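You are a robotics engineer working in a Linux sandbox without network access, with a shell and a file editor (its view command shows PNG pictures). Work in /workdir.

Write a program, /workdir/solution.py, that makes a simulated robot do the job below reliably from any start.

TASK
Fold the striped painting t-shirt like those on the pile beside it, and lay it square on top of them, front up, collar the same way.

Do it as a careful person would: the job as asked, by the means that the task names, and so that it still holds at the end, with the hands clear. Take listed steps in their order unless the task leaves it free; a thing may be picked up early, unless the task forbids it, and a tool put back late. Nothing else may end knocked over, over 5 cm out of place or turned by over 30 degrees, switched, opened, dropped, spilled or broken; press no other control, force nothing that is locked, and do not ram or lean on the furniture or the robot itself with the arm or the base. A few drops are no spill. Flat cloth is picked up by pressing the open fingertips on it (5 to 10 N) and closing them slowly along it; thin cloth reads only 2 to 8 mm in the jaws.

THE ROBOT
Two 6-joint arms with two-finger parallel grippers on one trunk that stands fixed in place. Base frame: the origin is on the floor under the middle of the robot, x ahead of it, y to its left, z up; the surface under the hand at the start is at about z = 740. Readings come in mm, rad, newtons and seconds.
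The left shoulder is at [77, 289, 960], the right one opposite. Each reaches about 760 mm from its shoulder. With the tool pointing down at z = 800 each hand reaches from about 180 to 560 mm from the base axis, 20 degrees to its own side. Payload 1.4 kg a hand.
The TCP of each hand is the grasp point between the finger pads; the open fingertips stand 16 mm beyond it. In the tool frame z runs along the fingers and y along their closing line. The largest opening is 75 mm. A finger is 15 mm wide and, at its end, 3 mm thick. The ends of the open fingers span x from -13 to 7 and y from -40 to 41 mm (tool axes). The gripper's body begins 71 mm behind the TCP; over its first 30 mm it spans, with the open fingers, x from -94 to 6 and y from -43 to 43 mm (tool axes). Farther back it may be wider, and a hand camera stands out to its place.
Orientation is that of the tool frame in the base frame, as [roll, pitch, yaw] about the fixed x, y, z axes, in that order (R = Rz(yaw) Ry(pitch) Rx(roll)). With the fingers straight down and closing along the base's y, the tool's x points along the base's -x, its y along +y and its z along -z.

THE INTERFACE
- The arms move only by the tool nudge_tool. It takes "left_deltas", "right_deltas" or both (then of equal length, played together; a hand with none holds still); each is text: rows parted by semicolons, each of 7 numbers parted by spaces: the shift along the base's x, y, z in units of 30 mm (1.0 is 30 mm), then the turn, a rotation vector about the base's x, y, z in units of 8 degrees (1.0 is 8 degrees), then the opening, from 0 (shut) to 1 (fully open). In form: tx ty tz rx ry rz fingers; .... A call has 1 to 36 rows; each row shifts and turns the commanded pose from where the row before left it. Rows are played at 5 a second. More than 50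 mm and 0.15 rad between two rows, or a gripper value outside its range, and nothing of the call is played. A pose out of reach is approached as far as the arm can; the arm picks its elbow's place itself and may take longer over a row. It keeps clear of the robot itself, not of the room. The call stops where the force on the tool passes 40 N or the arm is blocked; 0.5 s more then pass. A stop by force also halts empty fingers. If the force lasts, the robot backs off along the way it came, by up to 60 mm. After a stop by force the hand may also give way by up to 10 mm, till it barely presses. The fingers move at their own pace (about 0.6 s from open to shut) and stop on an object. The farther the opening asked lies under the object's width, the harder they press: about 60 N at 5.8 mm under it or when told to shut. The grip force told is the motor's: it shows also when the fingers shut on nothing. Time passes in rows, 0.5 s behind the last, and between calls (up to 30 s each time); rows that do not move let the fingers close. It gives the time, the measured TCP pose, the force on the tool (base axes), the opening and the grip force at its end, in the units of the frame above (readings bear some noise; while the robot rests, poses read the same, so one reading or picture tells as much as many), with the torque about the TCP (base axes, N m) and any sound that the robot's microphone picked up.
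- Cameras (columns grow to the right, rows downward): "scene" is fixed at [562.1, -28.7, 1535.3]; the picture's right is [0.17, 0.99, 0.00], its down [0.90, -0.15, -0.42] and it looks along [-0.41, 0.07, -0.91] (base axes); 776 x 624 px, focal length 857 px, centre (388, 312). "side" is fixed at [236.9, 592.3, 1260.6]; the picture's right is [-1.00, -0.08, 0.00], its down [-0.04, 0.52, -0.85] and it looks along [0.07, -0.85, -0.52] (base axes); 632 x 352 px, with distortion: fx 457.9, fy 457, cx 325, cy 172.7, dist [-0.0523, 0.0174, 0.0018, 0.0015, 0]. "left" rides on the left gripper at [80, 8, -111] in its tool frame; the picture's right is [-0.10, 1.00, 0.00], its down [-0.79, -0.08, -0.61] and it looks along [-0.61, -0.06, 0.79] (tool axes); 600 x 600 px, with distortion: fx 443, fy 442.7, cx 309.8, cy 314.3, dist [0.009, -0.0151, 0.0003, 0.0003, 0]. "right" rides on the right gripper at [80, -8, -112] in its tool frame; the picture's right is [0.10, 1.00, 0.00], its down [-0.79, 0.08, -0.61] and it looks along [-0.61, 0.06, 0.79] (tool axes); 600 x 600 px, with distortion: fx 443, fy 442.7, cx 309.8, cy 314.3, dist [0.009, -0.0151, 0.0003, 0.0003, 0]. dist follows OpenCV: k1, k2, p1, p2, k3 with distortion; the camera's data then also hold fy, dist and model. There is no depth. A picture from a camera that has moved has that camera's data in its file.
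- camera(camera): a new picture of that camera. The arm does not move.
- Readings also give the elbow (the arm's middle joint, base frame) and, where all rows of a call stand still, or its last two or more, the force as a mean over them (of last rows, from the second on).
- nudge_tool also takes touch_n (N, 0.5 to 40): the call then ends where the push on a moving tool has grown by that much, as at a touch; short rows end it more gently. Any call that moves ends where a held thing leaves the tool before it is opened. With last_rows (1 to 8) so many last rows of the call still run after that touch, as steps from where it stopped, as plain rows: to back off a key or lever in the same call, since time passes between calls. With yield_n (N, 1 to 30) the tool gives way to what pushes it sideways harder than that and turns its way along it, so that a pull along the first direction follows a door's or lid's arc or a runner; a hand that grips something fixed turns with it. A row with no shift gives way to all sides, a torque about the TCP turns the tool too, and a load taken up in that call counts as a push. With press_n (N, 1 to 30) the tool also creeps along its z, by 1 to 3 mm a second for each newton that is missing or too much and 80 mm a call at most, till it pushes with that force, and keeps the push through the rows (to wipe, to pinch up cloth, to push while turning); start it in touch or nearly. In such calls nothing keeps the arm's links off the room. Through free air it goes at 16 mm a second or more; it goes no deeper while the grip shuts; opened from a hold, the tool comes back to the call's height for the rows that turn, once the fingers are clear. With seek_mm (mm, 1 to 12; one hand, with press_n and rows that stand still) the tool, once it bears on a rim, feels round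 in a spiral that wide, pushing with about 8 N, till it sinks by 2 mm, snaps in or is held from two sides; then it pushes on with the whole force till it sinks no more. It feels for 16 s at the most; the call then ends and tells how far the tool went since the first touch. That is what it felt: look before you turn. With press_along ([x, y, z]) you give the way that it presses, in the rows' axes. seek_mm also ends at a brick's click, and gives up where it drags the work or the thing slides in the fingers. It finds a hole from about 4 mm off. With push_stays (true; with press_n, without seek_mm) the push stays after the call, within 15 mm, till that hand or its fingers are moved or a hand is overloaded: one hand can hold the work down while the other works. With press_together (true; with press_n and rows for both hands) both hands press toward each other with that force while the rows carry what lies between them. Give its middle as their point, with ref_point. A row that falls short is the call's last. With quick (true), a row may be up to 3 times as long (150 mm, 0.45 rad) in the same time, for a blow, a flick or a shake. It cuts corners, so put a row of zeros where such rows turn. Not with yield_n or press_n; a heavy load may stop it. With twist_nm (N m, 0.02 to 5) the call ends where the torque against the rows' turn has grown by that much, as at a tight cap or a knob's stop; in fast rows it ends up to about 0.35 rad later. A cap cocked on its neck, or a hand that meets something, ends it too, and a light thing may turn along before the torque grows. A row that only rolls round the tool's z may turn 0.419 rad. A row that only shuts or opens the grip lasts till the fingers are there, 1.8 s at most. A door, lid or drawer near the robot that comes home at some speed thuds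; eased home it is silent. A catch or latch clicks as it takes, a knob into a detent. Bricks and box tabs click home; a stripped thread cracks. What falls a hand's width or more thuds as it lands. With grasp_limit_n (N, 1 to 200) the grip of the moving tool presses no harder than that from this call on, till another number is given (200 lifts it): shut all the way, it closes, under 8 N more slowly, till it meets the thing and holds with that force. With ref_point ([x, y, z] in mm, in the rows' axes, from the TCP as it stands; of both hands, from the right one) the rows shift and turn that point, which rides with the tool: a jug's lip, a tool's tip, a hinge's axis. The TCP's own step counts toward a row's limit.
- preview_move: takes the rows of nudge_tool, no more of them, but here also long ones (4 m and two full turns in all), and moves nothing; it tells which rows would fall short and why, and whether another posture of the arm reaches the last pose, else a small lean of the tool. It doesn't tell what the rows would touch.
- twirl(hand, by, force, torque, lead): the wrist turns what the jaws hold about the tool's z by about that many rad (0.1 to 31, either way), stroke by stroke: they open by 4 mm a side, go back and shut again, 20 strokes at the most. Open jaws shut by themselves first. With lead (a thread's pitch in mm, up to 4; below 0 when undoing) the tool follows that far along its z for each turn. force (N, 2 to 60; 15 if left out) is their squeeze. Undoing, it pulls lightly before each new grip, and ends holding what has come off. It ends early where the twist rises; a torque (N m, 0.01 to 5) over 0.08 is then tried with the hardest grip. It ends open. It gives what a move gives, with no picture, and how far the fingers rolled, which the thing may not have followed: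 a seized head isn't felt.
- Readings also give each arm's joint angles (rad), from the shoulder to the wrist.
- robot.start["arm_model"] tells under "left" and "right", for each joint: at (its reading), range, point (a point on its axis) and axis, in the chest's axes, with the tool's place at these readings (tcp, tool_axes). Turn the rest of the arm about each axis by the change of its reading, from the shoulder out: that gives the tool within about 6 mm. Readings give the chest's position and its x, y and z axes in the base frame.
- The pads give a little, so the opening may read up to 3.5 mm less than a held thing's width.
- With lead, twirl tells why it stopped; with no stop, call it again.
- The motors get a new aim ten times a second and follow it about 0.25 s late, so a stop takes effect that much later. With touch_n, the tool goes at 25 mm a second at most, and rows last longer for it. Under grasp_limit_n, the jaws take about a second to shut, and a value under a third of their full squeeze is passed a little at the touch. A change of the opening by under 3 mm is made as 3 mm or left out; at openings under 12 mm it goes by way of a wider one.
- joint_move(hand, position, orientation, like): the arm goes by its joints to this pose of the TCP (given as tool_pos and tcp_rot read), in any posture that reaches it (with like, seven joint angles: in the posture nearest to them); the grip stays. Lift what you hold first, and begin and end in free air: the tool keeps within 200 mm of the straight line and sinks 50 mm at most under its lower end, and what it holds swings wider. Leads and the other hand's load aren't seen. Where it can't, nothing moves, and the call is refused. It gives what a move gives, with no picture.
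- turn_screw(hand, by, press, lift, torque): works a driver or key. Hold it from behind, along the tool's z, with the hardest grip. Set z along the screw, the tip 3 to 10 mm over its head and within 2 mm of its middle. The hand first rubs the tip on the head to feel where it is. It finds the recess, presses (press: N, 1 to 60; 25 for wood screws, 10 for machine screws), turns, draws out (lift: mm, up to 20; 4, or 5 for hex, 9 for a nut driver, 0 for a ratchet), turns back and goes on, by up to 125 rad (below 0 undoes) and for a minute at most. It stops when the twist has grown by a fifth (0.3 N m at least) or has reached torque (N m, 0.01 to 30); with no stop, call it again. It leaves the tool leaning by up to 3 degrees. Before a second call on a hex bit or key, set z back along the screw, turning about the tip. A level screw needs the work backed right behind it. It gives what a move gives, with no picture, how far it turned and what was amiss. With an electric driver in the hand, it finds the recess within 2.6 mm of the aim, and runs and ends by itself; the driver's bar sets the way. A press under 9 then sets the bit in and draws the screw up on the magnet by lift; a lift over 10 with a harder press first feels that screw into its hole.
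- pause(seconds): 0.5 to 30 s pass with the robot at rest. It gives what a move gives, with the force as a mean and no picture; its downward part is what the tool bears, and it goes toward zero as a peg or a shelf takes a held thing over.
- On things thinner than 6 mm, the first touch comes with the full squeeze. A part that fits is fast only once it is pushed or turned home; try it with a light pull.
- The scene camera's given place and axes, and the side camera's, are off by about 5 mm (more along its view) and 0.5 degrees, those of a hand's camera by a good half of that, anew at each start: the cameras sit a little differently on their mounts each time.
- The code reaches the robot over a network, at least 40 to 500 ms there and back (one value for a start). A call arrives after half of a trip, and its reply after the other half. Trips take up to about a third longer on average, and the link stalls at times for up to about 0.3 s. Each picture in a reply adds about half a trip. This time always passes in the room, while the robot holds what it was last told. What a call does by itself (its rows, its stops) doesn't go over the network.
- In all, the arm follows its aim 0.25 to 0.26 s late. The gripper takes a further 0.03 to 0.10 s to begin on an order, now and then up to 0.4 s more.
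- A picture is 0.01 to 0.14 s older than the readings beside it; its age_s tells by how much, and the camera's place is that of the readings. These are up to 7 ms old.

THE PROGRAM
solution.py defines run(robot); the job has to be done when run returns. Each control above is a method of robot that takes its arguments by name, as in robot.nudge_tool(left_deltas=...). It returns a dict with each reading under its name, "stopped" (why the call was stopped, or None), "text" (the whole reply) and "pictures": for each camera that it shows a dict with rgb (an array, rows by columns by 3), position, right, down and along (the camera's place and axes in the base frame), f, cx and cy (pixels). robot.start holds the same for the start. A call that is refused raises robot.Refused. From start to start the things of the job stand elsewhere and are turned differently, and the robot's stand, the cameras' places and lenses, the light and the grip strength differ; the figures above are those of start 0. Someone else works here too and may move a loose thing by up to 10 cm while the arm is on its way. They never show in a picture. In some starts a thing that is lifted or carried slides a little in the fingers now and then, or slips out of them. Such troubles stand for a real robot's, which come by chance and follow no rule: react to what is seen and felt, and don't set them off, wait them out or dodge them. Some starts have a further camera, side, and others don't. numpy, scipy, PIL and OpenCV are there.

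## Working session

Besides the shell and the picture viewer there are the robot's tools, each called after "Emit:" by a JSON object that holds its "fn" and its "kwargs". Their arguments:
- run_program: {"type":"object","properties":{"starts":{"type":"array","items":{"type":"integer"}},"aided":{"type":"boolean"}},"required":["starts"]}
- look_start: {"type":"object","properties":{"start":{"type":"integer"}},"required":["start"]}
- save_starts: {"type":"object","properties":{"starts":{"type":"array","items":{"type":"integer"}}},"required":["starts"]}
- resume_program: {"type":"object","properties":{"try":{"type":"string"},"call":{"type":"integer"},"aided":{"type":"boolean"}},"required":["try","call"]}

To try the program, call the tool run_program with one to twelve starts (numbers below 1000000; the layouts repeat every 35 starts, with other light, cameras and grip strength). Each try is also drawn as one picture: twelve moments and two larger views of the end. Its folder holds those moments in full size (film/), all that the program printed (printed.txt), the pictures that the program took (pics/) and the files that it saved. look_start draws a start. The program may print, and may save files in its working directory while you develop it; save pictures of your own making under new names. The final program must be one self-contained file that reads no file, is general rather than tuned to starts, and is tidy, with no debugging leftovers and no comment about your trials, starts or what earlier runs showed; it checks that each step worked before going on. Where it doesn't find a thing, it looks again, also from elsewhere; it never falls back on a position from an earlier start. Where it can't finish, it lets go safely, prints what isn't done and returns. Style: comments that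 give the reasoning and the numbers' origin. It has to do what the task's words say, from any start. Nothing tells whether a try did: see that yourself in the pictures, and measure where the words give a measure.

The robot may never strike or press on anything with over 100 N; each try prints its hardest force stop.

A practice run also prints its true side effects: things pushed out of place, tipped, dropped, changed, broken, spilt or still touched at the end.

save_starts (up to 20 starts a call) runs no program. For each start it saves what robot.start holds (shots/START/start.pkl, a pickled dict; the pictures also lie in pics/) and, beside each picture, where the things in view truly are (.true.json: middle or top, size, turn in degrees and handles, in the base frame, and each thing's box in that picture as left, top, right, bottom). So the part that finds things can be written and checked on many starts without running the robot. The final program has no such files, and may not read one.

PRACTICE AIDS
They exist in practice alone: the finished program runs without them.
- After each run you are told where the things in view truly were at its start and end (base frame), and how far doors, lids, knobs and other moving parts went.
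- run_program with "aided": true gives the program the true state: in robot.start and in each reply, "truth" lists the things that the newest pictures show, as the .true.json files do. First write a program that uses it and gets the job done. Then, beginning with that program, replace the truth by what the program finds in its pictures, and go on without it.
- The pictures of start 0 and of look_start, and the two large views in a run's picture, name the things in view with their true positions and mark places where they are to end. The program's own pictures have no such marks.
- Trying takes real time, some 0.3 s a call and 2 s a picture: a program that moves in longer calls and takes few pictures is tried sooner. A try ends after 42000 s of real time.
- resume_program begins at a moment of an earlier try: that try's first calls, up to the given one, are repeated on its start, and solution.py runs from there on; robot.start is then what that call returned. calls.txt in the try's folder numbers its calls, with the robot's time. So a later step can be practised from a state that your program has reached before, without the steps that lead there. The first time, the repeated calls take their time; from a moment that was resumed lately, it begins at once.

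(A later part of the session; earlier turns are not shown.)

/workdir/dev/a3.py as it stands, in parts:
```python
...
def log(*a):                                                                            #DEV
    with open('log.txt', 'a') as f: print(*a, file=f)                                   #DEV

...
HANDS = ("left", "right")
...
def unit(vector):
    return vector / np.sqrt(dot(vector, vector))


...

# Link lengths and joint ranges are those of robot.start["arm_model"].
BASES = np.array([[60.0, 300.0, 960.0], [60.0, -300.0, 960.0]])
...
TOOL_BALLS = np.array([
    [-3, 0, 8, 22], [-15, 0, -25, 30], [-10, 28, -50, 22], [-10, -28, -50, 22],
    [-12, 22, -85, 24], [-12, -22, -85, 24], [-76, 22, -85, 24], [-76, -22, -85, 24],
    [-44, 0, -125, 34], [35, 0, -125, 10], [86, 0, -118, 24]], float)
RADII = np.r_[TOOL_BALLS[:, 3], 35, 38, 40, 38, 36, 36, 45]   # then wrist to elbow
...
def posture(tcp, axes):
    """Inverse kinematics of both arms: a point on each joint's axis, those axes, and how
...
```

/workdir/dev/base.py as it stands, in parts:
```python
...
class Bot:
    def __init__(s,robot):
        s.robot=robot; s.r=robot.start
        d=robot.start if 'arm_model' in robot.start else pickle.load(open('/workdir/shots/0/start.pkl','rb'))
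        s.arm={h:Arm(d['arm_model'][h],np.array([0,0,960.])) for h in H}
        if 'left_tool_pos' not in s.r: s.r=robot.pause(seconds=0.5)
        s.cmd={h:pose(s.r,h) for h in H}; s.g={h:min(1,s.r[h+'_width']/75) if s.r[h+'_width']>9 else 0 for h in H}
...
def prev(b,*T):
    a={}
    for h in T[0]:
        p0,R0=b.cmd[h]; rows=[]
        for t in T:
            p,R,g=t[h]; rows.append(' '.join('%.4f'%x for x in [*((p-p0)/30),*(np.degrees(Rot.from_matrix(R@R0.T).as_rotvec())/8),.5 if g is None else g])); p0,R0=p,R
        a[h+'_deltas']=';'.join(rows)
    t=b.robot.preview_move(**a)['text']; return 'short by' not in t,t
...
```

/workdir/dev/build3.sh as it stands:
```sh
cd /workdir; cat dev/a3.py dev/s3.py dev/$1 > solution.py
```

View /tmp/a.png

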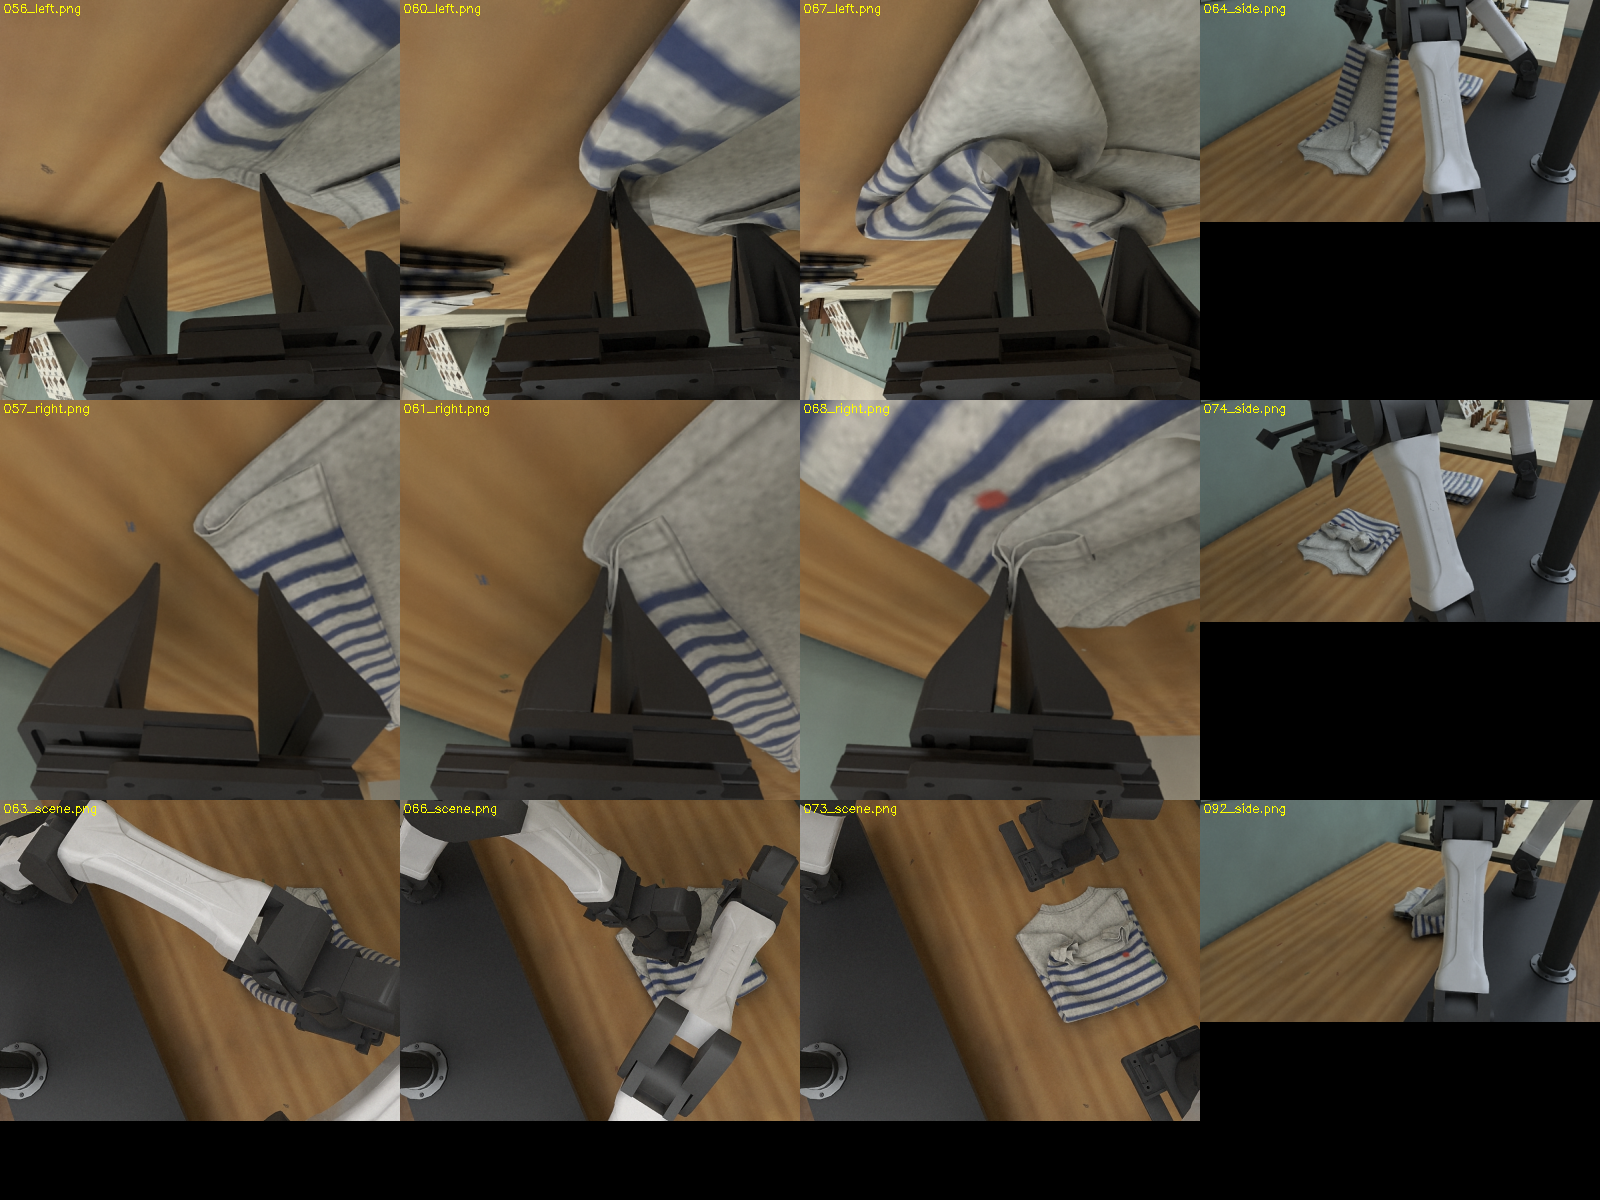

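```bash
cd /workdir; cat dev/dry3.py; cat dev/fitcol.py | head -60; head -30 runs/012_start2/calls.txt | cut -c1-300; python3 - <<'E'
import pickle
for s in (2,32,6,30):
    d=pickle.load(open(f'runs/010_start{s}/prev.pkl','rb')); print(s,len(d),type(d[0]),str(d[0])[:700])
E
```

```text
"""Kinematic dry run of solution.py (v3): no cloth, perfect arms."""
import sys,os,pickle,json,glob,time,numpy as np
sys.path.insert(0,'/workdir/dev'); from tv3 import truth
from scipy.spatial.transform import Rotation as Rot
PY={}
for sid in map(int,sys.argv[1].split(',')):
    os.makedirs(f'/tmp/dry/start{sid}',exist_ok=True); os.chdir(f'/tmp/dry/start{sid}')
    if os.path.exists('log.txt'): os.remove('log.txt')
    tp,pile=truth(sid)
    ns={'DRY':True,'TRUE':tp,'PILE0':pile['centre'] if pile else [380,-475]}; exec(open('/workdir/solution.py').read(),ns); ns['savetop']=lambda *a,**k:None
    class R:
        Refused=KeyError
        def __init__(s): s.start=pickle.load(open(f'/workdir/shots/{sid%35}/start.pkl','rb')); s.r=dict(s.start)
        def nudge_tool(s,**k):
            for h in ('left','right'):
                if h+'_deltas' not in k: continue
                p=np.array(s.r[h+'_tool_pos']);Q=Rot.from_euler('xyz',s.r[h+'_tcp_rot']); rows=k[h+'_deltas'].split(';')
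                for row in rows:
                    x=np.array(row.split(),float); p=p+30*x[:3];Q=Rot.from_rotvec(np.radians(8*x[3:6]))*Q
                    assert np.linalg.norm(x[:3])*30<=50 and np.linalg.norm(np.radians(8*x[3:6]))<=.15 and 0<=x[6]<=1
                s.r[h+'_tool_pos']=p;s.r[h+'_tcp_rot']=Q.as_euler('xyz');s.r[h+'_width']=max(4,75*x[6])
            s.r['time_s']+=0.2*len(rows)+0.8; s.r['text']=''; s.r['stopped']=None; return dict(s.r)
        def camera(s,camera): s.r['time_s']+=.3; return {'pictures':s.start['pictures']}
    t=time.process_time(); r=R(); ns['run'](r); print(sid,'time',round(r.r['time_s']),'cpu',round(time.process_time()-t,1)); sys.stdout.flush(); os.system("grep -E '%s' log.txt | head -60"%(sys.argv[2] if len(sys.argv)>2 else '!!|FAILED'))
import pickle,numpy as np,sys
exec(open('/workdir/dev/k2.py').read())
from scipy.optimize import minimize
D=[]
for s in (2,32,6,30): D+=pickle.load(open(f'runs/010_start{s}/prev.pkl','rb'))
def frames(h,p,R):
    P,A,sl,q=chain(h,p,R); S,E,J,W=P[1:5]; et=A[1]
    def F(o,z,y): z=unit(z); return np.c_[np.cross(y,z),y,z,o]
    return np.array([np.c_[R,p],F(W,R[:,2],np.cross(R[:,2],A[4])),F(J,W-J,et),F(E,J-E,et),F(S,E-S,et)]),sl
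X=[];Y=[];Xp=[];Yp=[]
for T,one,t in D:
    f=[frames(h,*T[h][:2]) for h in H]
    lt=[l for l in t.split('\n') if l.startswith('left')]
    if one:
        if lt and ('body' not in lt[0] or 'row 1' in lt[0] or 'row 2, 3' not in lt[0]): continue
        Xp.append(f[0][0]);Yp.append(bool(lt))
    else:
        if 'every' not in t and ('other arm' not in t or 'body' in t or 'joint' in t or 'row 1' in t or 'row 2, 3' not in t): continue
        X.append([a[0] for a in f]);Y.append('other arm' in t)
X=np.array(X);Y=np.array(Y);Xp=np.array(Xp);Yp=np.array(Yp); print(len(Y),Y.mean(),len(Yp),Yp.mean())
# link, x,y,z,r
S0=np.array([[0,-3,0,0,22],[0,-15,0,-30,30],[0,-30,0,-55,30],[0,-12,22,-85,24],[0,-12,-22,-85,24],[0,-76,22,-85,24],[0,-76,-22,-85,24],[0,-44,0,-125,34],[0,35,0,-125,10],[0,86,0,-118,20],
[1,0,0,0,35],[1,-45,0,0,35],[1,45,0,0,10],[2,0,0,0,38],[2,0,0,37,30],[3,0,0,0,42],[3,-40,0,63,36],[3,-30,0,126,36],[3,-15,0,189,36],[4,0,0,174,38]],float)
rng=np.random.default_rng(int(sys.argv[1])); S0=np.repeat(S0,2,0); S0[:,1:4]+=rng.normal(0,10,(len(S0),3)); S0[:,4]-=12
L=S0[:,0].astype(int)
def cen(F,P,mir=1):
    Q=np.c_[P[:,:3],np.ones(len(P))]; return np.einsum('nkij,kj->nki',F[:,L],Q)
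def loss(v):
    P=v[:-2].reshape(-1,4); a=cen(X[:,0],P); b=cen(X[:,1],P); r=P[:,3]
    dv=a[:,:,None]-b[:,None]; d=np.linalg.norm(dv,axis=3); g=d-r[:,None]-r
    T=1.5; m=g.min((1,2)); w=np.exp(-(g-m[:,None,None])/T); sw=w.sum((1,2)); gm=m-T*np.log(sw); w/=sw[:,None,None]
    s=np.where(Y,-1,1.); z=s*gm/3; l=np.logaddexp(0,-z); l=np.where(l>3,3+np.log(np.maximum(l-2,1e-9)),l); dl=-s/3/(1+np.exp(np.clip(z,-50,50)))*np.where(np.logaddexp(0,-z)>3,1/np.maximum(np.logaddexp(0,-z)-2,1),1)
    w=w*dl[:,None,None]; G=np.zeros_like(P); G[:,3]=-w.sum((0,2))-w.sum((0,1)); u=dv/d[...,None]*w[...,None]
    G[:,:3]=np.einsum('nki,nkij->kj',u.sum(2),X[:,0][:,L,:,:3])-np.einsum('nki,nkij->kj',u.sum(1),X[:,1][:,L,:,:3])
    c=cen(Xp,P); dx=c[...,0]-v[-2]; dz=c[...,2]-v[-1]; both=(dx>0)&(dz>0); e=np.where(both,np.hypot(dx,dz),np.maximum(dx,dz)); gp=e-r
    ux=np.where(both,dx/e,dx>dz); uz=np.where(both,dz/e,dx<=dz); m=gp.min(1); w=np.exp(-(gp-m[:,None])/T); sw=w.sum(1); gq=m-T*np.log(sw); w/=sw[:,None]
    s=np.where(Yp,-1,1.); z=s*gq/3; l2=np.logaddexp(0,-z); dl=-s/3/(1+np.exp(np.clip(z,-50,50))); w=w*dl[:,None]
    G[:,3]-=w.sum(0); G[:,:3]+=np.einsum('nki,nkij->kj',np.stack([w*ux,0*w,w*uz],2),Xp[:,L,:,:3])
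    reg=.002; loss.out=(gm,gq)
    return l.sum()+l2.sum()+reg*((P-S0[:,1:])**2).sum(),np.r_[(G+2*reg*(P-S0[:,1:])).ravel(),-(w*ux).sum(),-(w*uz).sum()]
v=np.r_[S0[:,1:].ravel(),150,843]; print(loss(v)[0])
r=minimize(loss,v,jac=True,method='L-BFGS-B',options=dict(maxiter=500)); print(r.fun); loss(r.x); gm,gq=loss.out
print(np.c_[L,r.x[:-2].reshape(-1,4)].round().astype(int).tolist(),r.x[-2:])
for g,y in((gm,Y),(gq,Yp)): print([(t,int((y&(g>t)).sum()),int((~y&(g<-t)).sum())) for t in(0,3,6,10,15)])

np.save('/tmp/col%s.npy'%sys.argv[1],np.c_[L,r.x[:-2].reshape(-1,4)])
1 3.1 s nudge_tool
2 3.2 s camera
3 3.4 s camera
4 5.6 s nudge_tool
5 5.7 s camera
6 5.9 s camera
7 8.6 s nudge_tool
8 8.7 s camera
9 8.9 s camera
10 11.3 s nudge_tool
11 14.0 s nudge_tool
12 14.1 s camera
13 15.6 s nudge_tool
14 15.7 s camera
15 19.6 s nudge_tool
16 19.6 s camera
17 19.8 s camera
18 20.0 s camera
19 20.1 s camera
2 1500 <class 'tuple'> ({'left': (array([201.84991513,  98.50423231, 769.16001933]), array([[-0.89433021,  0.44708691,  0.01693435],
       [ 0.43307355,  0.87456147, -0.21815027],
       [-0.11234226, -0.18776456, -0.97576826]]), 0.48), 'right': (array([ 322.41957649, -512.07570591,  911.65086874]), array([[-0.58429205,  0.65889199,  0.47377647],
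       [ 0.44187437,  0.7479681 , -0.49526838],
       [-0.68069805, -0.0800317 , -0.7281793 ]]), 0.48)}, True, 'every row is in reach')
32 1500 <class 'tuple'> ({'left': (array([210.84491614, -75.91800733, 845.36946424]), array([[-0.0310212 ,  0.94799364,  0.31677398],
       [ 0.76220158,  0.22745844, -0.60606222],
       [-0.64659604,  0.22264485, -0.72961828]]), 0.48), 'right': (array([ 328.64860836, -519.88277412,  915.94239627]), array([[-0.95886208,  0.27101603,  0.08446198],
       [ 0.27138294,  0.96244357, -0.00732662],
       [-0.08327552,  0.01589632, -0.99639977]]), 0.48)}, True, 'every row is in reach')
6 1350 <class 'tuple'> ({'left': (array([199.9831873 ,  85.60170768, 821.52908677]), array([[-0.92700511, -0.12876546,  0.35225131],
       [-0.16273892,  0.98429085, -0.06846575],
       [-0.33790172, -0.1207931 , -0.9333978 ]]), 0.48), 'right': (array([ 329.22859177, -518.93658296,  915.94597358]), array([[-0.98830174,  0.14468993,  0.04821301],
       [ 0.14136303,  0.9877242 , -0.06646356],
       [-0.05723777, -0.05887052, -0.99662335]]), 0.48)}, True, 'every row is in reach')
30 1450 <class 'tuple'> ({'left': (array([182.98209066,  91.69604516, 826.90052868]), array([[-0.23803356,  0.96452034, -0.11419521],
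       [ 0.89538233,  0.17235906, -0.4105884 ],
       [-0.37633829, -0.19998219, -0.90464171]]), 0.48), 'right': (array([ 323.68352291, -510.91458916,  911.55670485]), array([[-0.91708412,  0.05572805,  0.39477982],
       [-0.19585605,  0.79949998, -0.56783818],
       [-0.34727097, -0.59807539, -0.72229405]]), 0.48)}, True, "left hand would fall short: row 2, 3 (row 2: the arm would meet the robot's body; short by 15.0 mm and 0.0 rad; no clear posture reaches the last pose from here)")
```

```bash
cd /workdir; cat dev/k2.py | head -90; for s in 2 7 22 20 29 11; do echo == $s; tail -5 runs/012_start$s/log.txt | cut -c1-420; done
```

```text
import numpy as np, os, time, pickle, json
from scipy.spatial.transform import Rotation as Rot
np.set_printoptions(suppress=True, precision=1, linewidth=200)
H=('left','right'); SG={'left':1,'right':-1}; TZ=740.; UP=np.array([0,0,1.])
KJ=np.array([75,70,70,20,20,10.])
def unit(v): return v/np.linalg.norm(v)
def rot(axis,deg): return Rot.from_rotvec(unit(np.asarray(axis,float))*np.radians(deg)).as_matrix()
def uv(deg): a=np.radians(deg); return np.array([np.cos(a),np.sin(a),0]),np.array([-np.sin(a),np.cos(a),0])
def Z(p,z): return np.array([p[0],p[1],z],float)
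def ori(yaw=0,pitch=0,roll=0): return rot(UP,yaw)@rot([1,0,0],roll)@rot([0,1,0],-pitch)@np.diag([-1.,1,-1])
def base(h): return np.array([60,300*SG[h],960.])
def azi(h,p): d=np.asarray(p)[:2]-base(h)[:2]; return np.degrees(np.arctan2(d[1],d[0]))
def chain(h,p,R):
    """joint points, axes, angles; slack = how far inside the limits (rad)"""
    W=p-166*R[:,2]-44*R[:,0]; er=unit(Z(W-base(h),0)); et=np.array([-er[1],er[0],0]); z=R[:,2]
    d=unit(z-(z@et)*et); n5=np.cross(d,et); J=W-74*d; S=base(h)+20*er; v=J-S; D=np.linalg.norm(v)
    c=(264**2+D*D-252.2**2)/(2*264*D); q2=np.arctan2(v@er,v[2])-np.arccos(np.clip(c,-1,1))
    E=S+264*(np.sin(q2)*er+np.cos(q2)*UP); f=J-E; q3=(np.arctan2(f@er,f[2])-q2+0.243+1)%(2*np.pi)-1
    q4=(np.arctan2(d@er,d[2])-q2-q3+np.pi)%(2*np.pi)-np.pi; q5=np.arcsin(z@et); q6=np.arctan2(np.cross(n5,-R[:,0])@-z,n5@-R[:,0])
    slack=min(2.0-q2,q2+1.5,2.85-q3,1.54-abs(q4),1.5-abs(q5),2.06-abs(q6),(505-D)/100)
    return np.array([base(h),S,E,J,W,W]),np.array([UP,et,et,et,n5,z]),slack,(q2,q3,q4,q5,q6)
TOOL=np.array([[-3,0,8,10],[-15,0,-25,22],[-30,0,-55,30],[-12,22,-85,24],[-12,-22,-85,24],[-76,22,-85,24],[-76,-22,-85,24],[-44,0,-125,34],[35,0,-125,10],[86,0,-118,20]],float)
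RAD=np.array([35,38,40,38,36,36,45,40,38.])
def spheres(h,p,R,g=0,tool=None,rad=None):
    tool=TOOL if tool is None else tool; rad=RAD if rad is None else rad
    P,A,sl,_=chain(h,p,R); S,E,J,W=P[1:5]; T=tool[:,:3].copy(); T[-1,1]=8*SG[h]
    f=J-E; o=np.cross(unit(f),A[1]); o*=np.sign(o[2]) if abs(o[2])>.05 else 1
    C=np.vstack([p+T@R.T,[W,W+45*A[4],J,E+.75*f+15*o,E+.5*f+30*o,E+.25*f+45*o,E,S+.66*(E-S),S+.33*(E-S)]])
    r=np.r_[tool[:,3],rad]; r[0]+=g*30; r[1]+=g*20
    return C,r,sl
def gap(a,b):
    d=np.linalg.norm(a[0][:,None]-b[0],axis=2)-a[1][:,None]-b[1]; return d.min()
def room(s):
    """clearance to the platform, and of all but the fingers to the table"""
    C,r=s[0][:13],s[1][:13]; dx=C[:,0]-150; dz=C[:,2]-843
    return (np.where((dx>0)&(dz>0),np.hypot(dx,dz),np.maximum(dx,dz))-r).min(),(C[3:,2]-TZ-r[3:]).min()
def reach(h,p,R,m=0.06): return chain(h,p,R)[2]>m
def pressed(h,tip,R,F):
    P,A,_,_=chain(h,tip-16*R[:,2],R); J=np.cross(A,tip-P); dq=-J[:,2]/1000*F/KJ
    R=Rot.from_rotvec(dq@A).as_matrix()@R; return tip+dq@J-16*R[:,2],R
def hand(h,tip,yaw,lean=0,g=None):
    """fingertips at tip, leaning outward by lean or as much more as reach needs"""
    tip=np.array(tip,float); t=uv(azi(h,tip))[1]
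    for deg in np.arange(lean,100,2.):
        R=rot(t,-deg)@ori(yaw); p=tip-16*R[:,2]
        if reach(h,p,R): return (p,R,g)
    log('   !! no pose',h,tip,yaw); R=ori(yaw,lean); return (tip-16*R[:,2],R,g)
def level(h,xy,yaw,pitch=0,F=7,z=TZ):
    """orientation with a level closing line that reaches xy, also pressed and a little above"""
    for deg in np.arange(pitch,46,2.):
        R=ori(yaw,deg)
        if reach(h,*pressed(h,Z(xy,z),R,F)) and reach(h,Z(xy,z+45)-16*R[:,2],R): return R
    log('   !! no pitch',h,xy,yaw); return ori(yaw,40)
== 2
    pinch [602.2  77.7 250.8 142.3] [-21.4  30.5  -0.    6.6  -7.2   0.5]
.. hover slack/stand/table/gap [ 7. 65. 82. 22.] rows [13, 17, 17, 17] of 18 end [602.  78. 785. -24.  35.   1. 251. 142. 785.   6.  -6.   2.]
[hover] rows 18 t=19.6 real 10  ['right hand out of reach, approached as far as the arm can: row 14 (row 14: the arm would meet the other arm; short by 15.0 mm and 0.035 rad)']
     tips [596.7 132.5 863.1 282.8  74.7 867.1] w [36.2 36.2]
FAILED a move was stopped: out of reach
== 7
    pinch [582.4 225.1 234.7 147.6] [ 1.8 11.  -0.  60.9 -0.4  1.3]
.. hover slack/stand/table/gap [  8.  30. 121.  37.] rows [13, 17, 17, 17] of 18 end [582. 225. 785.   2.  15.  -1. 235. 148. 785.  60.  -0.   2.]
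[hover] rows 18 t=19.6 real 11 stopped in row 18 (left hand): the arm was blocked (arm near the other arm); the commanded pose is now the measured one ['left hand out of reach, approached as far as the arm can: row 17 (row 17: the arm would meet the other arm; short by 13.0 mm and 0.017 rad)', 'right hand out of reach, approached as far as the arm can: row 17 (row 17: the arm would meet the other arm; short by 14.0 m
     tips [578.5 258.4 832.3 253.4 111.7 833. ] w [36.1 36.1]
FAILED a move was stopped: stopped in row 18 (left hand): the arm was blocked (arm near the other arm); the commanded pose is now the measured one
== 22
    pinch [586.4 120.3 230.7 152.7] [-16.1  23.8  -0.   -1.9 -20.1   0.7]
.. hover slack/stand/table/gap [ 8. 51. 89. 25.] rows [17, 17, 17, 15] of 18 end [586. 120. 785. -16.  31.   1. 231. 153. 785.  -2. -20.   1.]
[hover] rows 18 t=22.0 real 12  ['left hand out of reach, approached as far as the arm can: row 16 (row 16: the arm would meet the other arm; short by 14.0 mm and 0.017 rad)']
     tips [584.6 156.8 838.5 245.9 126.2 823.5] w [36.3 36. ]
FAILED a move was stopped: out of reach
== 20
    length 398.57215507525035 held 30.64177772475912 reach 163.73940259111097 other end at [452.3  22.3]
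.. slide slack/stand/table/gap [ 7. 75. 74. 21.] rows [9, 0, 0, 6] of 10 end [ 534.  190. 1010.  -38.   24.    8.  354.  181. 1010.   22.   39.    8.]
[slide] rows 10 t=89.9 real 65  ['right hand out of reach, approached as far as the arm can: row 6 (row 6: the arm would meet the other arm; short by 13.0 mm and 0.035 rad)']
     tips [531.8 190.5 892.8 356.2 177.6 878.2] w [3.4 3.6]
FAILED a move was stopped: out of reach
== 29
    length 403.4054432008194 held 19.917155521093427 reach 184.56689655541481 other end at [457.8   6.5]
.. slide slack/stand/table/gap [ 8. 84. 74. 22.] rows [9, 0, 0, 5] of 10 end [ 554.  191. 1010.  -42.   24.   11.  360.  191. 1010.   22.   43.   11.]
[slide] rows 10 t=63.1 real 57  ['right hand out of reach, approached as far as the arm can: row 6 (row 6: the arm would meet the other arm; short by 14.0 mm and 0.035 rad)']
     tips [551.6 191.4 894.3 359.2 185.9 872.2] w [2.2 4.1]
FAILED a move was stopped: out of reach
== 11
    corners [525.8 -10.4 256.   82. ] span,L,back [256.3 183.4  52.3] plow [False False]
.. hang slack/stand/table/gap [ 7. 22. 85. 21.] rows [10, 0, 0, 8] of 31 end [ 213.  -82.  990.   20.    0.   -4.  230. -338.  990.   70.    0.   -1.]
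[hang] rows 33 t=110.0 real 48  ['right hand out of reach, approached as far as the arm can: row 6 (row 6: the arm would meet the other arm; short by 3.0 mm and 0.0 rad)']
     tips [510.9  28.9 823.5 278.1 110.1 821.5] w [3.  4.2]
FAILED a move was stopped: out of reach
```

```bash
cd /workdir; python3 - <<'E'
import pickle,numpy as np,json
st=pickle.load(open('shots/0/start.pkl','rb'))
print(json.dumps(st['arm_model']['left'],default=lambda x:np.round(x,2).tolist())[:1500])
exec(open('dev/a3.py').read())
D=[]
for s in (2,32,6,30): D+=pickle.load(open(f'runs/010_start{s}/prev.pkl','rb'))
T=[];A=[];Y=[]
for P,one,t in D:
    if one: continue
    if 'every' not in t and ('other arm' not in t or 'body' in t or 'joint' in t or 'row 1' in t or 'row 2, 3' not in t): continue
    T.append([P[h][0] for h in HANDS]);A.append([P[h][1] for h in HANDS]);Y.append('other arm' in t)
T,A,Y=map(np.array,(T,A,Y)); print(len(Y),Y.mean())
points,ja,slack=posture(T,A)
sh,el,fo,wr=(points[...,k,:] for k in (1,2,3,4))
bulge=np.cross(unit(fo-el),ja[...,1,:]); print('bulge z',bulge[...,2].mean())
links=[wr,wr+45*ja[...,4,:],fo]+[fo+k*((el-fo)/4+15*bulge) for k in (1,2,3)]+[el]
tool=T[...,None,:]+TOOL_BALLS[:,:3]@np.swapaxes(A,-1,-2); balls=np.concatenate([tool,np.stack(links,-2)],-2)
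g=np.linalg.norm(balls[:,0,:,None]-balls[:,1,None],axis=-1)-RADII[:,None]-RADII
m=g.min((1,2))
for lo in range(-30,70,10): s=(m>=lo)&(m<lo+10); print(lo,s.sum(),Y[s].sum())
for i in np.where(Y&(m>15))[0]: print(i,m[i].round(),np.unravel_index(g[i].argmin(),g[i].shape),T[i].ravel().round())
E
grep -n "prev" -B3 -A25 dev/e7.py | sed -n 1,70p
```

```text
{"at": [0.56549, 0.31381, 0.0, 1.57097, 1.25664, 1.56556, 0.5613], "range": [[-2.58309, 3.01942], [-1.53589, 2.05949], [0.0, 0.0], [0.03491, 3.05433], [-1.53589, 1.53589], [0.03491, 3.10669], [-2.05949, 2.05949]], "point": [[60.0, 300.0, -40.9], [76.9, 289.3, 0.0], [76.9, 289.3, 0.0], [145.7, 245.6, 251.1], [358.1, 110.8, 232.5], [391.4, 89.7, 158.5], [358.0, 110.7, 123.2]], "axis": [[0.0, 0.0, -1.0], [0.5358, 0.8443, 0.0], [0.0, 0.0, 0.0], [0.5358, 0.8443, 0.0], [0.5358, 0.8443, 0.0], [0.8443, -0.5358, 0.0001], [0.0027, 0.0045, 1.0]], "slides": [false, false, false, false, false, false, false], "tcp": [313.6, 110.3, -7.7], "tool_axes": [[-1.0, 0.0041, 0.0027], [0.0041, 1.0, -0.0045], [-0.0027, -0.0045, -1.0]]}
2236 0.16592128801431127
bulge z 0.8894619058957688
-30 140 54
-20 202 81
-10 270 84
0 336 65
10 373 55
20 410 19
30 327 4
40 136 2
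50 10 1
60 6 1
58 25.0 (np.int64(12), np.int64(17)) [ 285. -227.  897.  504. -263.  900.]
173 20.0 (np.int64(13), np.int64(12)) [467.  39. 856. 254.   1. 858.]
196 20.0 (np.int64(12), np.int64(12)) [257. 176. 761. 270. -35. 761.]
251 17.0 (np.int64(14), np.int64(15)) [239. -23. 787. 465.   2. 786.]
270 56.0 (np.int64(12), np.int64(17)) [ 212. -177.  865.  428. -215.  866.]
332 36.0 (np.int64(12), np.int64(17)) [ 198. -211.  862.  556. -271.  863.]
369 21.0 (np.int64(12), np.int64(12)) [ 217.  -35.  769.  221. -194.  770.]
372 22.0 (np.int64(11), np.int64(12)) [404. 185. 831. 406.  39. 831.]
410 18.0 (np.int64(10), np.int64(6)) [ 454.  -68.  777.  268. -102.  781.]
429 16.0 (np.int64(11), np.int64(12)) [ 451.  -79.  804.  308. -161.  805.]
587 17.0 (np.int64(12), np.int64(12)) [284. 267. 780. 267. 123. 780.]
634 21.0 (np.int64(5), np.int64(6)) [562.  66. 869. 451.   5. 869.]
642 29.0 (np.int64(12), np.int64(17)) [ 236. -193.  911.  448. -307.  913.]
751 24.0 (np.int64(12), np.int64(17)) [265. -90. 890. 586. -74. 887.]
926 18.0 (np.int64(12), np.int64(12)) [ 247.  -63.  817.  346. -165.  815.]
933 67.0 (np.int64(17), np.int64(12)) [560. 231. 853. 203. 150. 854.]
940 41.0 (np.int64(17), np.int64(12)) [538. 284. 902. 260. 288. 900.]
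973 21.0 (np.int64(12), np.int64(13)) [ 217.  -72.  887.  380. -116.  885.]
1033 22.0 (np.int64(12), np.int64(17)) [ 241. -133.  889.  585. -187.  888.]
1099 18.0 (np.int64(12), np.int64(12)) [ 297.  -74.  762.  268. -220.  762.]
1223 16.0 (np.int64(12), np.int64(13)) [ 253. -228.  857.  395. -347.  855.]
1227 15.0 (np.int64(12), np.int64(12)) [257. 205. 893. 246. -26. 893.]
1250 25.0 (np.int64(12), np.int64(17)) [ 246. -251.  841.  575. -157.  842.]
1274 15.0 (np.int64(12), np.int64(12)) [274. 132. 829. 293.  -4. 829.]
1294 17.0 (np.int64(12), np.int64(11)) [ 275.  -66.  793.  365. -183.  793.]
1296 19.0 (np.int64(12), np.int64(12)) [ 276.   39.  873.  276. -145.  873.]
1354 30.0 (np.int64(13), np.int64(17)) [284. -90. 810. 611. -83. 807.]
1409 34.0 (np.int64(11), np.int64(12)) [508.  33. 825. 266. -75. 828.]
1415 41.0 (np.int64(12), np.int64(17)) [ 239. -151.  825.  553.  -71.  825.]
1426 22.0 (np.int64(12), np.int64(14)) [ 318.  -94.  910.  529. -132.  908.]
1494 17.0 (np.int64(7), np.int64(4)) [ 435. -139.  864.  567. -131.  865.]
1518 15.0 (np.int64(6), np.int64(9)) [ 337. -183.  789.  454. -188.  792.]
1556 17.0 (np.int64(12), np.int64(7)) [244. 130. 803. 254. -90. 802.]
1678 35.0 (np.int64(12), np.int64(17)) [ 240. -232.  835.  594. -183.  835.]
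1718 18.0 (np.int64(13), np.int64(17)) [209.  -2. 812. 372.  22. 813.]
1738 29.0 (np.int64(17), np.int64(12)) [603. 160. 853. 301. 195. 854.]
1760 16.0 (np.int64(10), np.int64(2)) [523.  53. 877. 412.  -1. 880.]
1789 20.0 (np.int64(12), np.int64(11)) [ 222.  -52.  771.  381. -158.  768.]
1934 37.0 (np.int64(13), np.int64(15)) [ 216. -102.  902.  552. -138.  899.]
2049 18.0 (np.int64(17), np.int64(13)) [517. 158. 797. 280.  96. 797.]
2055 20.0 (np.int64(7), np.int64(7)) [371. 205. 887. 260. 117. 889.]
2073 22.0 (np.int64(12), np.int64(13)) [ 264. -176.  777.  437. -239.  776.]
2121 20.0 (np.int64(11), np.int64(12)) [372. 165. 884. 263.  89. 885.]
2187 16.0 (np.int64(12), np.int64(12)) [333. 181. 837. 378.  78. 836.]
2200 25.0 (np.int64(12), np.int64(13)) [ 282. -129.  783.  489. -109.  783.]
2211 20.0 (np.int64(12), np.int64(12)) [ 338.  -24.  804.  270. -158.  803.]
2214 17.0 (np.int64(13), np.int64(12)) [367. 187. 846. 216.  97. 850.]
125-        A={}
126-        for h in H:
127-            p,R,_=T[h]; q=(p+V(40*one,SG[h]*110*(not one),60*one),R,.48); A[h+'_deltas']=';'.join([row(b.cmd[h],q),row(q,T[h]),row(T[h],T[h])])
128:        out.append((T,one,b.robot.preview_move(**A)['text']))
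129:        if len(out)%50==0: pickle.dump(out,open('prev.pkl','wb'))
130-        if time.time()-t0>1200: break
131-def run(robot):
132-    b=Bot(robot); S,yaw=frame(shirt(robot.start)); st=[1,23,28,27,5,24,8,0,2,32,6,30]; k=st.index(SID)
133-    c0=V(*[t for t in robot.start['truth'] if t['name'].startswith('folded')][0]['centre'])
134-    try:
135-        if k<4: C1(b,S,yaw,k,c0)
136-        elif k<6: Rp(b,S,yaw,k,c0)
137-        elif k<8: H1(b,S,yaw,k)
138-        elif k<10:
139-            push(b,c0,c0[1]+110); c=seepile(b,c0[1]+110); push(b,c,c0[1],True,15); seepile(b,c0[1]); sample(b,5 if DRY else 1500)
140-        else: sample(b,5 if DRY else 2000)
141-    except Fail as e: log('FAILED',e); b.pics('scene','side')
```

```bash
cd /workdir; cat > dev/fitcol2.py <<'E'
import pickle,numpy as np,sys,glob
exec(open('/workdir/dev/a3.py').read())
from scipy.optimize import minimize
D=[]
for f in glob.glob('runs/*/prev.pkl'): D+=pickle.load(open(f,'rb'))
T=[];A=[];Y=[];Tp=[];Ap=[];Yp=[]
for P,one,t in D:
    lt=[l for l in t.split('\n') if l.startswith('left')]
    if one:
        if lt and ('body' not in lt[0] or 'row 1' in lt[0] or 'row 2, 3' not in lt[0]): continue
        Tp.append([P[h][0] for h in HANDS]);Ap.append([P[h][1] for h in HANDS]);Yp.append(bool(lt)); continue
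    if 'every' not in t and ('other arm' not in t or 'body' in t or 'joint' in t or 'row 1' in t or 'row 2, 3' not in t): continue
    T.append([P[h][0] for h in HANDS]);A.append([P[h][1] for h in HANDS]);Y.append('other arm' in t)
def frames(T,A):
    T,A=np.array(T),np.array(A); p,ja,_=posture(T,A); sh,el,fo,wr=(p[...,k,:] for k in (1,2,3,4)); y=ja[...,1,:]
    def F(o,z): z=unit(z); return np.stack([np.cross(y,z),y,z,o],-1)
    return np.stack([np.concatenate([A,T[...,None]],-1),F(fo,wr-fo),F(el,fo-el),F(sh,el-sh)],2)
X=frames(T,A);Xp=frames(Tp,Ap)[:,0];Y=np.array(Y);Yp=np.array(Yp); print(len(Y),Y.mean(),len(Yp),Yp.mean())
S0=np.array([[0,-3,0,4,20],[0,-15,0,-25,28],[0,-10,28,-50,22],[0,-10,-28,-50,22],[0,-12,22,-85,24],[0,-12,-22,-85,24],[0,-76,22,-85,24],[0,-76,-22,-85,24],[0,-44,0,-125,34],[0,35,0,-125,10],[0,86,0,-118,24],
[1,0,0,74,35],[1,45,0,74,38],[1,-45,0,74,30],[1,0,0,0,40],[1,30,0,30,35],[2,-15,0,189,38],[2,-30,0,126,36],[2,-45,0,63,36],[2,0,0,0,45],[3,0,0,200,38],[3,0,0,135,38],[3,0,0,70,38]],float)
L=S0[:,0].astype(int)
def cen(F,P): return np.einsum('nkij,kj->nki',F[:,L],np.c_[P[:,:3],np.ones(len(P))])
def loss(v):
    P=v[:-2].reshape(-1,4); a=cen(X[:,0],P); b=cen(X[:,1],P); r=P[:,3]
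    dv=a[:,:,None]-b[:,None]; d=np.linalg.norm(dv,axis=3); g=d-r[:,None]-r
    T=1.; m=g.min((1,2)); w=np.exp(-(g-m[:,None,None])/T); sw=w.sum((1,2)); gm=m-T*np.log(sw); w/=sw[:,None,None]
    s=np.where(Y,-1,1.); z=s*gm/3; l=np.logaddexp(0,-z); dl=-s/3/(1+np.exp(np.clip(z,-50,50)))
    w=w*dl[:,None,None]; G=np.zeros_like(P); G[:,3]=-w.sum((0,2))-w.sum((0,1)); u=dv/d[...,None]*w[...,None]
    G[:,:3]=np.einsum('nki,nkij->kj',u.sum(2),X[:,0][:,L,:,:3])-np.einsum('nki,nkij->kj',u.sum(1),X[:,1][:,L,:,:3])
    c=cen(Xp,P); dx=c[...,0]-v[-2]; dz=c[...,2]-v[-1]; both=(dx>0)&(dz>0); e=np.where(both,np.hypot(dx,dz),np.maximum(dx,dz)); gp=e-r+1000*(L==3)
    ux=np.where(both,dx/e,dx>dz); uz=np.where(both,dz/e,dx<=dz); m2=gp.min(1); w=np.exp(-(gp-m2[:,None])/T); sw=w.sum(1); gq=m2-T*np.log(sw); w/=sw[:,None]
    s=np.where(Yp,-1,1.); z=s*gq/3; l2=np.logaddexp(0,-z); dl=-s/3/(1+np.exp(np.clip(z,-50,50))); w=w*dl[:,None]
    G[:,3]-=w.sum(0); G[:,:3]+=np.einsum('nki,nkij->kj',np.stack([w*ux,0*w,w*uz],2),Xp[:,L,:,:3])
    reg=.01; loss.out=(m,m2)
    return l.sum()+l2.sum()+reg*((P-S0[:,1:])**2).sum(),np.r_[(G+2*reg*(P-S0[:,1:])).ravel(),-(w*ux).sum(),-(w*uz).sum()]
v=np.r_[S0[:,1:].ravel(),150,843]; print(loss(v)[0])
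r=minimize(loss,v,jac=True,method='L-BFGS-B',options=dict(maxiter=400)); print(r.fun); loss(r.x); gm,gq=loss.out
print(np.c_[L,r.x[:-2].reshape(-1,4)].round().astype(int).tolist(),r.x[-2:])
for g,y in((gm,Y),(gq,Yp)): print([(t,int((y&(g>t)).sum()),int((~y&(g<-t)).sum())) for t in(0,3,6,10,15,20)])
E
time python3 dev/fitcol2.py
```

```text
2236 0.16592128801431127 3196 0.44649561952440553
4981.013241259667
1478.4827604770517
[[0, 1, -9, 4, 4], [0, -18, -5, -33, 23], [0, -14, 25, -51, 13], [0, -8, -27, -62, 11], [0, -16, 25, -82, 14], [0, -15, -18, -80, 15], [0, -69, 33, -86, 9], [0, -84, -23, -86, 12], [0, -50, -7, -131, 18], [0, 40, -8, -128, 4], [0, 86, 7, -126, 5], [1, 3, -2, 55, 32], [1, 37, 4, 76, 17], [1, -72, -2, 78, 28], [1, 1, 0, -1, 43], [1, 15, -4, 27, 19], [2, -13, 0, 190, 35], [2, -38, -5, 122, 27], [2, -44, 4, 63, 38], [2, -3, 11, 6, 57], [3, 10, -1, 199, 47], [3, 2, -4, 136, 42], [3, 0, 0, 70, 38]] [170.7 871.4]
[(0, 147, 144), (3, 105, 95), (6, 52, 69), (10, 27, 33), (15, 5, 12), (20, 0, 4)]
[(0, 121, 110), (3, 67, 37), (6, 52, 4), (10, 34, 0), (15, 22, 0), (20, 9, 0)]
real	0m15.376s
user	0m25.714s
sys	0m1.489s
```

```bash
cd /workdir; cat > /tmp/t.py <<'E'
src=open('dev/fitcol2.py').read().split("S0=np.array")[0]; exec(src)
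S=np.array([[0,*b] for b in TOOL_BALLS]+[[1,0,0,60,38],[1,-66,0,76,36],[1,0,0,0,44],[2,-15,0,189,38],[2,-35,0,126,36],[2,-45,0,63,40],[2,0,0,0,56],[3,5,0,199,47],[3,0,0,136,42]],float); L=S[:,0].astype(int); P=S[:,1:]
def cen(F,P): return np.einsum('nkij,kj->nki',F[:,L],np.c_[P[:,:3],np.ones(len(P))])
a=cen(X[:,0],P);b=cen(X[:,1],P);r=P[:,3]
g=np.linalg.norm(a[:,:,None]-b[:,None],axis=3)-r[:,None]-r; m=g.min((1,2))
for lo in range(-40,50,5): s=(m>=lo)&(m<lo+5); print(lo,s.sum(),Y[s].sum(),end=' | ')
print()
for i in np.where(Y&(m>10))[0]: print(i,m[i].round(),[int(k) for k in np.unravel_index(g[i].argmin(),g[i].shape)],end='; ')
print()
c=cen(Xp,P)[:,:14]
for fr,top in((150,845),(150,860),(155,860),(160,850),(160,860),(150,870)):
    dx=c[...,0]-fr;dz=c[...,2]-top; e=(np.where((dx>0)&(dz>0),np.hypot(dx,dz),np.maximum(dx,dz))-r[:14]); gp=e.min(1)
    print(fr,top,[(t,int((Yp&(gp>t)).sum()),int((~Yp&(gp<t)).sum())) for t in(0,6,12,18,24)])
dx=c[...,0]-150;dz=c[...,2]-845; e=(np.where((dx>0)&(dz>0),np.hypot(dx,dz),np.maximum(dx,dz))-r[:14]); gp=e.min(1)
for i in np.where(Yp&(gp>10))[0]: k=e[i].argmin(); print(gp[i].round(),k,c[i,k].round(),end='; ')
E
python3 /tmp/t.py
```

```text
2236 0.16592128801431127 3196 0.44649561952440553
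-40 25 22 | -35 30 15 | -30 81 45 | -25 124 47 | -20 106 37 | -15 145 46 | -10 150 65 | -5 159 43 | 0 183 28 | 5 194 7 | 10 204 4 | 15 204 0 | 20 203 0 | 25 165 1 | 30 100 0 | 35 97 0 | 40 55 0 | 45 0 0 | 
820 30.0 [13, 17]; 1334 15.0 [13, 17]; 1389 12.0 [11, 12]; 1406 10.0 [12, 14]; 1916 12.0 [14, 17]; 
150 845 [(0, 588, 7), (6, 310, 84), (12, 126, 297), (18, 56, 659), (24, 41, 1124)]
150 860 [(0, 369, 200), (6, 181, 450), (12, 58, 806), (18, 33, 1211), (24, 16, 1541)]
155 860 [(0, 224, 283), (6, 82, 597), (12, 38, 1038), (18, 19, 1454), (24, 3, 1681)]
160 850 [(0, 185, 153), (6, 68, 453), (12, 44, 884), (18, 25, 1334), (24, 7, 1662)]
160 860 [(0, 107, 404), (6, 46, 815), (12, 29, 1306), (18, 8, 1648), (24, 1, 1748)]
150 870 [(0, 293, 467), (6, 124, 772), (12, 43, 1059), (18, 20, 1403), (24, 13, 1603)]
21.0 0 [188. 265. 865.]; 14.0 0 [186. 270. 834.]; 35.0 0 [197. 254. 878.]; 31.0 0 [167. 175. 895.]; 10.0 1 [190. -64. 852.]; 14.0 0 [178. 241. 868.]; 14.0 1 [194.  45. 847.]; 10.0 0 [182.  63. 852.]; 11.0 0 [ 183. -106.  830.]; 12.0 0 [165. 175. 875.]; 10.0 0 [ 180. -212.  858.]; 11.0 1 [ 189. -153.  858.]; 11.0 1 [189. -95. 857.]; 14.0 0 [186. 175. 838.]; 14.0 3 [ 175. -176.  871.]; 12.0 1 [ 187. -182.  865.]; 11.0 0 [183. 171. 827.]; 30.0 3 [201. 228. 855.]; 12.0 0 [184.   1. 838.]; 13.0 0 [185. 103. 833.]; 13.0 0 [185. -36. 842.]; 11.0 3 [178. 120. 862.]; 12.0 3 [184. -91. 847.]; 13.0 0 [185. 250. 796.]; 12.0 0 [184. 188. 807.]; 17.0 1 [178. -31. 883.]; 16.0 1 [ 192. -159.  862.]; 12.0 0 [184.  47. 828.]; 30.0 0 [200. 188. 857.]; 11.0 3 [177. -48. 863.]; 30.0 0 [180. 256. 887.]; 14.0 7 [ 180. -249.  869.]; 27.0 0 [196. 229. 860.]; 26.0 0 [196. 159. 857.]; 33.0 0 [199. 259. 870.]; 11.0 3 [179.  12. 862.]; 12.0 0 [170.   4. 872.]; 19.0 0 [171. 170. 880.]; 16.0 0 [188. 246.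 805.]; 12.0 0 [184.  -5. 822.]; 31.0 0 [181. 279. 888.]; 13.0 3 [ 167. -146.  875.]; 11.0 3 [180. 131. 859.]; 12.0 0 [184.  54. 836.]; 10.0 3 [181. -21. 852.]; 27.0 0 [177. 190. 886.]; 13.0 3 [180. -44. 862.]; 11.0 1 [189.  89. 855.]; 17.0 0 [189.  27. 816.]; 36.0 0 [188. 197. 888.]; 31.0 0 [177. 263. 891.]; 10.0 10 [102. -74. 879.]; 14.0 0 [181. 220. 863.]; 15.0 3 [161.  79. 881.]; 24.0 0 [196. 237. 839.]; 10.0 1 [ 190. -185.  850.]; 16.0 0 [188.  77. 837.]; 24.0 0 [183. 267. 877.]; 25.0 0 [192. 266. 868.]; 12.0 0 [ 179. -111.  863.]; 26.0 0 [198. 165. 851.]; 30.0 0 [199. 277. 860.]; 16.0 1 [ 196. -211.  845.]; 11.0 0 [183. 197. 812.]; 13.0 0 [181. -38. 861.]; 11.0 3 [ 171. -146.  871.]; 13.0 3 [185. -37. 831.]; 20.0 3 [192. 176. 847.]; 12.0 3 [ 180. -200.  862.]; 11.0 1 [ 191. -193.  850.]; 11.0 3 [183.  25. 844.]; 15.0 0 [170. 152. 876.]; 13.0 1 [ 188. -141.  865.]; 12.0 3 [171. -84. 872.]; 11.0 0 [183. 277. 845.]; 13.0 1 [ 191. -132.  860.]; 11.0 3 [168. -59. 872.]; 10.0 3 [165. -39. 873.]; 13.0 3 [180. 230. 862.]; 15.0 3 [170. 188. 877.]; 12.0 0 [181.  32. 860.]; 12.0 0 [184. -92. 851.]; 26.0 0 [180. 268. 883.]; 28.0 0 [182. 240. 884.]; 12.0 3 [183. 196. 851.]; 36.0 0 [196. 244. 880.]; 13.0 3 [182.  -0. 860.]; 10.0 3 [182.   9. 822.]; 12.0 0 [184. 272. 800.]; 28.0 1 [204. 179. 867.]; 12.0 3 [166.  54. 875.]; 16.0 0 [185.  38. 862.]; 11.0 0 [ 182. -243.  852.]; 14.0 0 [186. -95. 846.]; 14.0 1 [188. -56. 867.]; 12.0 0 [184. -39. 851.]; 25.0 0 [169. 127. 888.]; 20.0 0 [172. 190. 881.]; 11.0 0 [182. 252. 855.]; 13.0 1 [ 193. -188.  852.]; 15.0 1 [194.  29. 856.]; 12.0 3 [ 184. -130.  843.]; 23.0 0 [184. 119. 875.]; 10.0 0 [ 182. -221.  839.]; 11.0 0 [ 183. -193.  831.]; 16.0 1 [192.  60. 863.]; 19.0 0 [172. 213. 880.]; 12.0 0 [184.  27. 837.]; 25.0 0 [197. 227. 819.];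 15.0 3 [167.  39. 878.]; 11.0 1 [190. -93. 853.]; 30.0 0 [170. 250. 893.]; 13.0 3 [170. 213. 874.]; 32.0 0 [189. 166. 882.]; 12.0 7 [185.  22. 852.]; 11.0 3 [ 158. -105.  877.]; 11.0 3 [183. 221. 847.]; 19.0 1 [198. 231. 856.]; 11.0 1 [189.  33. 856.]; 17.0 0 [177. 257. 873.]; 12.0 0 [ 178. -187.  864.]; 13.0 3 [168.  52. 875.]; 20.0 0 [173. 230. 881.]; 24.0 0 [182. 278. 879.]; 13.0 3 [185. -14. 824.]; 13.0 0 [185.   7. 850.]; 13.0 0 [179. 196. 863.]; 11.0 0 [183. 270. 796.]; 14.0 0 [ 186. -184.  838.]; 31.0 0 [200. 250. 863.]; 10.0 1 [186. -39. 864.]; 29.0 0 [178. 149. 887.]; 28.0 0 [183. 157. 882.]; 11.0 0 [ 183. -151.  824.]; 15.0 0 [184. 123. 860.]; 33.0 0 [179. 278. 892.]; 11.0 3 [178. -59. 862.]; 14.0 0 [186. -29. 812.]; 12.0 0 [179. 228. 863.]; 14.0 0 [184. 207. 858.]; 17.0 1 [193.  63. 864.]; 11.0 0 [183. 162. 842.]; 13.0 1 [191.  65. 859.]; 26.0 0 [174. 197. 887.]; 12.0 0 [184. 262. 840.]; 18.0 0 [190. 248. 829.]; 31.0 3 [182. 239. 887.]; 11.0 0 [183. -11. 842.]; 24.0 0 [196. 153. 838.]; 13.0 0 [184. -97. 855.]; 36.0 0 [202. 244. 870.]; 12.0 1 [183.  70. 871.]; 11.0 0 [ 180. -108.  858.]; 15.0 3 [ 167. -100.  878.]; 33.0 0 [175. 149. 894.]; 16.0 0 [176.  20. 873.]; 26.0 0 [188. 279. 874.]; 10.0 0 [ 182. -131.  829.]; 15.0 0 [181. 121. 866.]; 31.0 0 [203. 224. 833.]; 10.0 0 [182.   7. 825.]; 14.0 0 [181. 256. 864.]; 22.0 0 [180. 219. 877.]; 34.0 0 [206. 261. 849.]; 18.0 0 [ 190. -173.  833.]; 11.0 0 [183.  98. 843.]; 20.0 1 [196.  40. 866.]; 10.0 0 [180. 240. 858.]; 13.0 0 [185. 205. 852.]; 17.0 3 [182. 180. 868.]; 20.0 3 [ 192. -174.  838.]; 17.0 0 [176. 269. 874.]; 13.0 3 [185.   3. 829.]; 34.0 0 [194. 250. 880.]; 15.0 10 [119. 194. 884.]; 17.0 1 [194.  86. 861.]; 23.0 0 [180. 222. 879.]; 15.0 0 [ 185. -172.  858.]; 13.0 0 [ 173. -148.  872.]; 20.0 1 [199. 206.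 858.]; 31.0 0 [179. 149. 889.]; 12.0 3 [181. 155. 858.]; 22.0 0 [191. 226. 862.]; 33.0 0 [196. 203. 875.]; 12.0 0 [182. 145. 857.]; 
```

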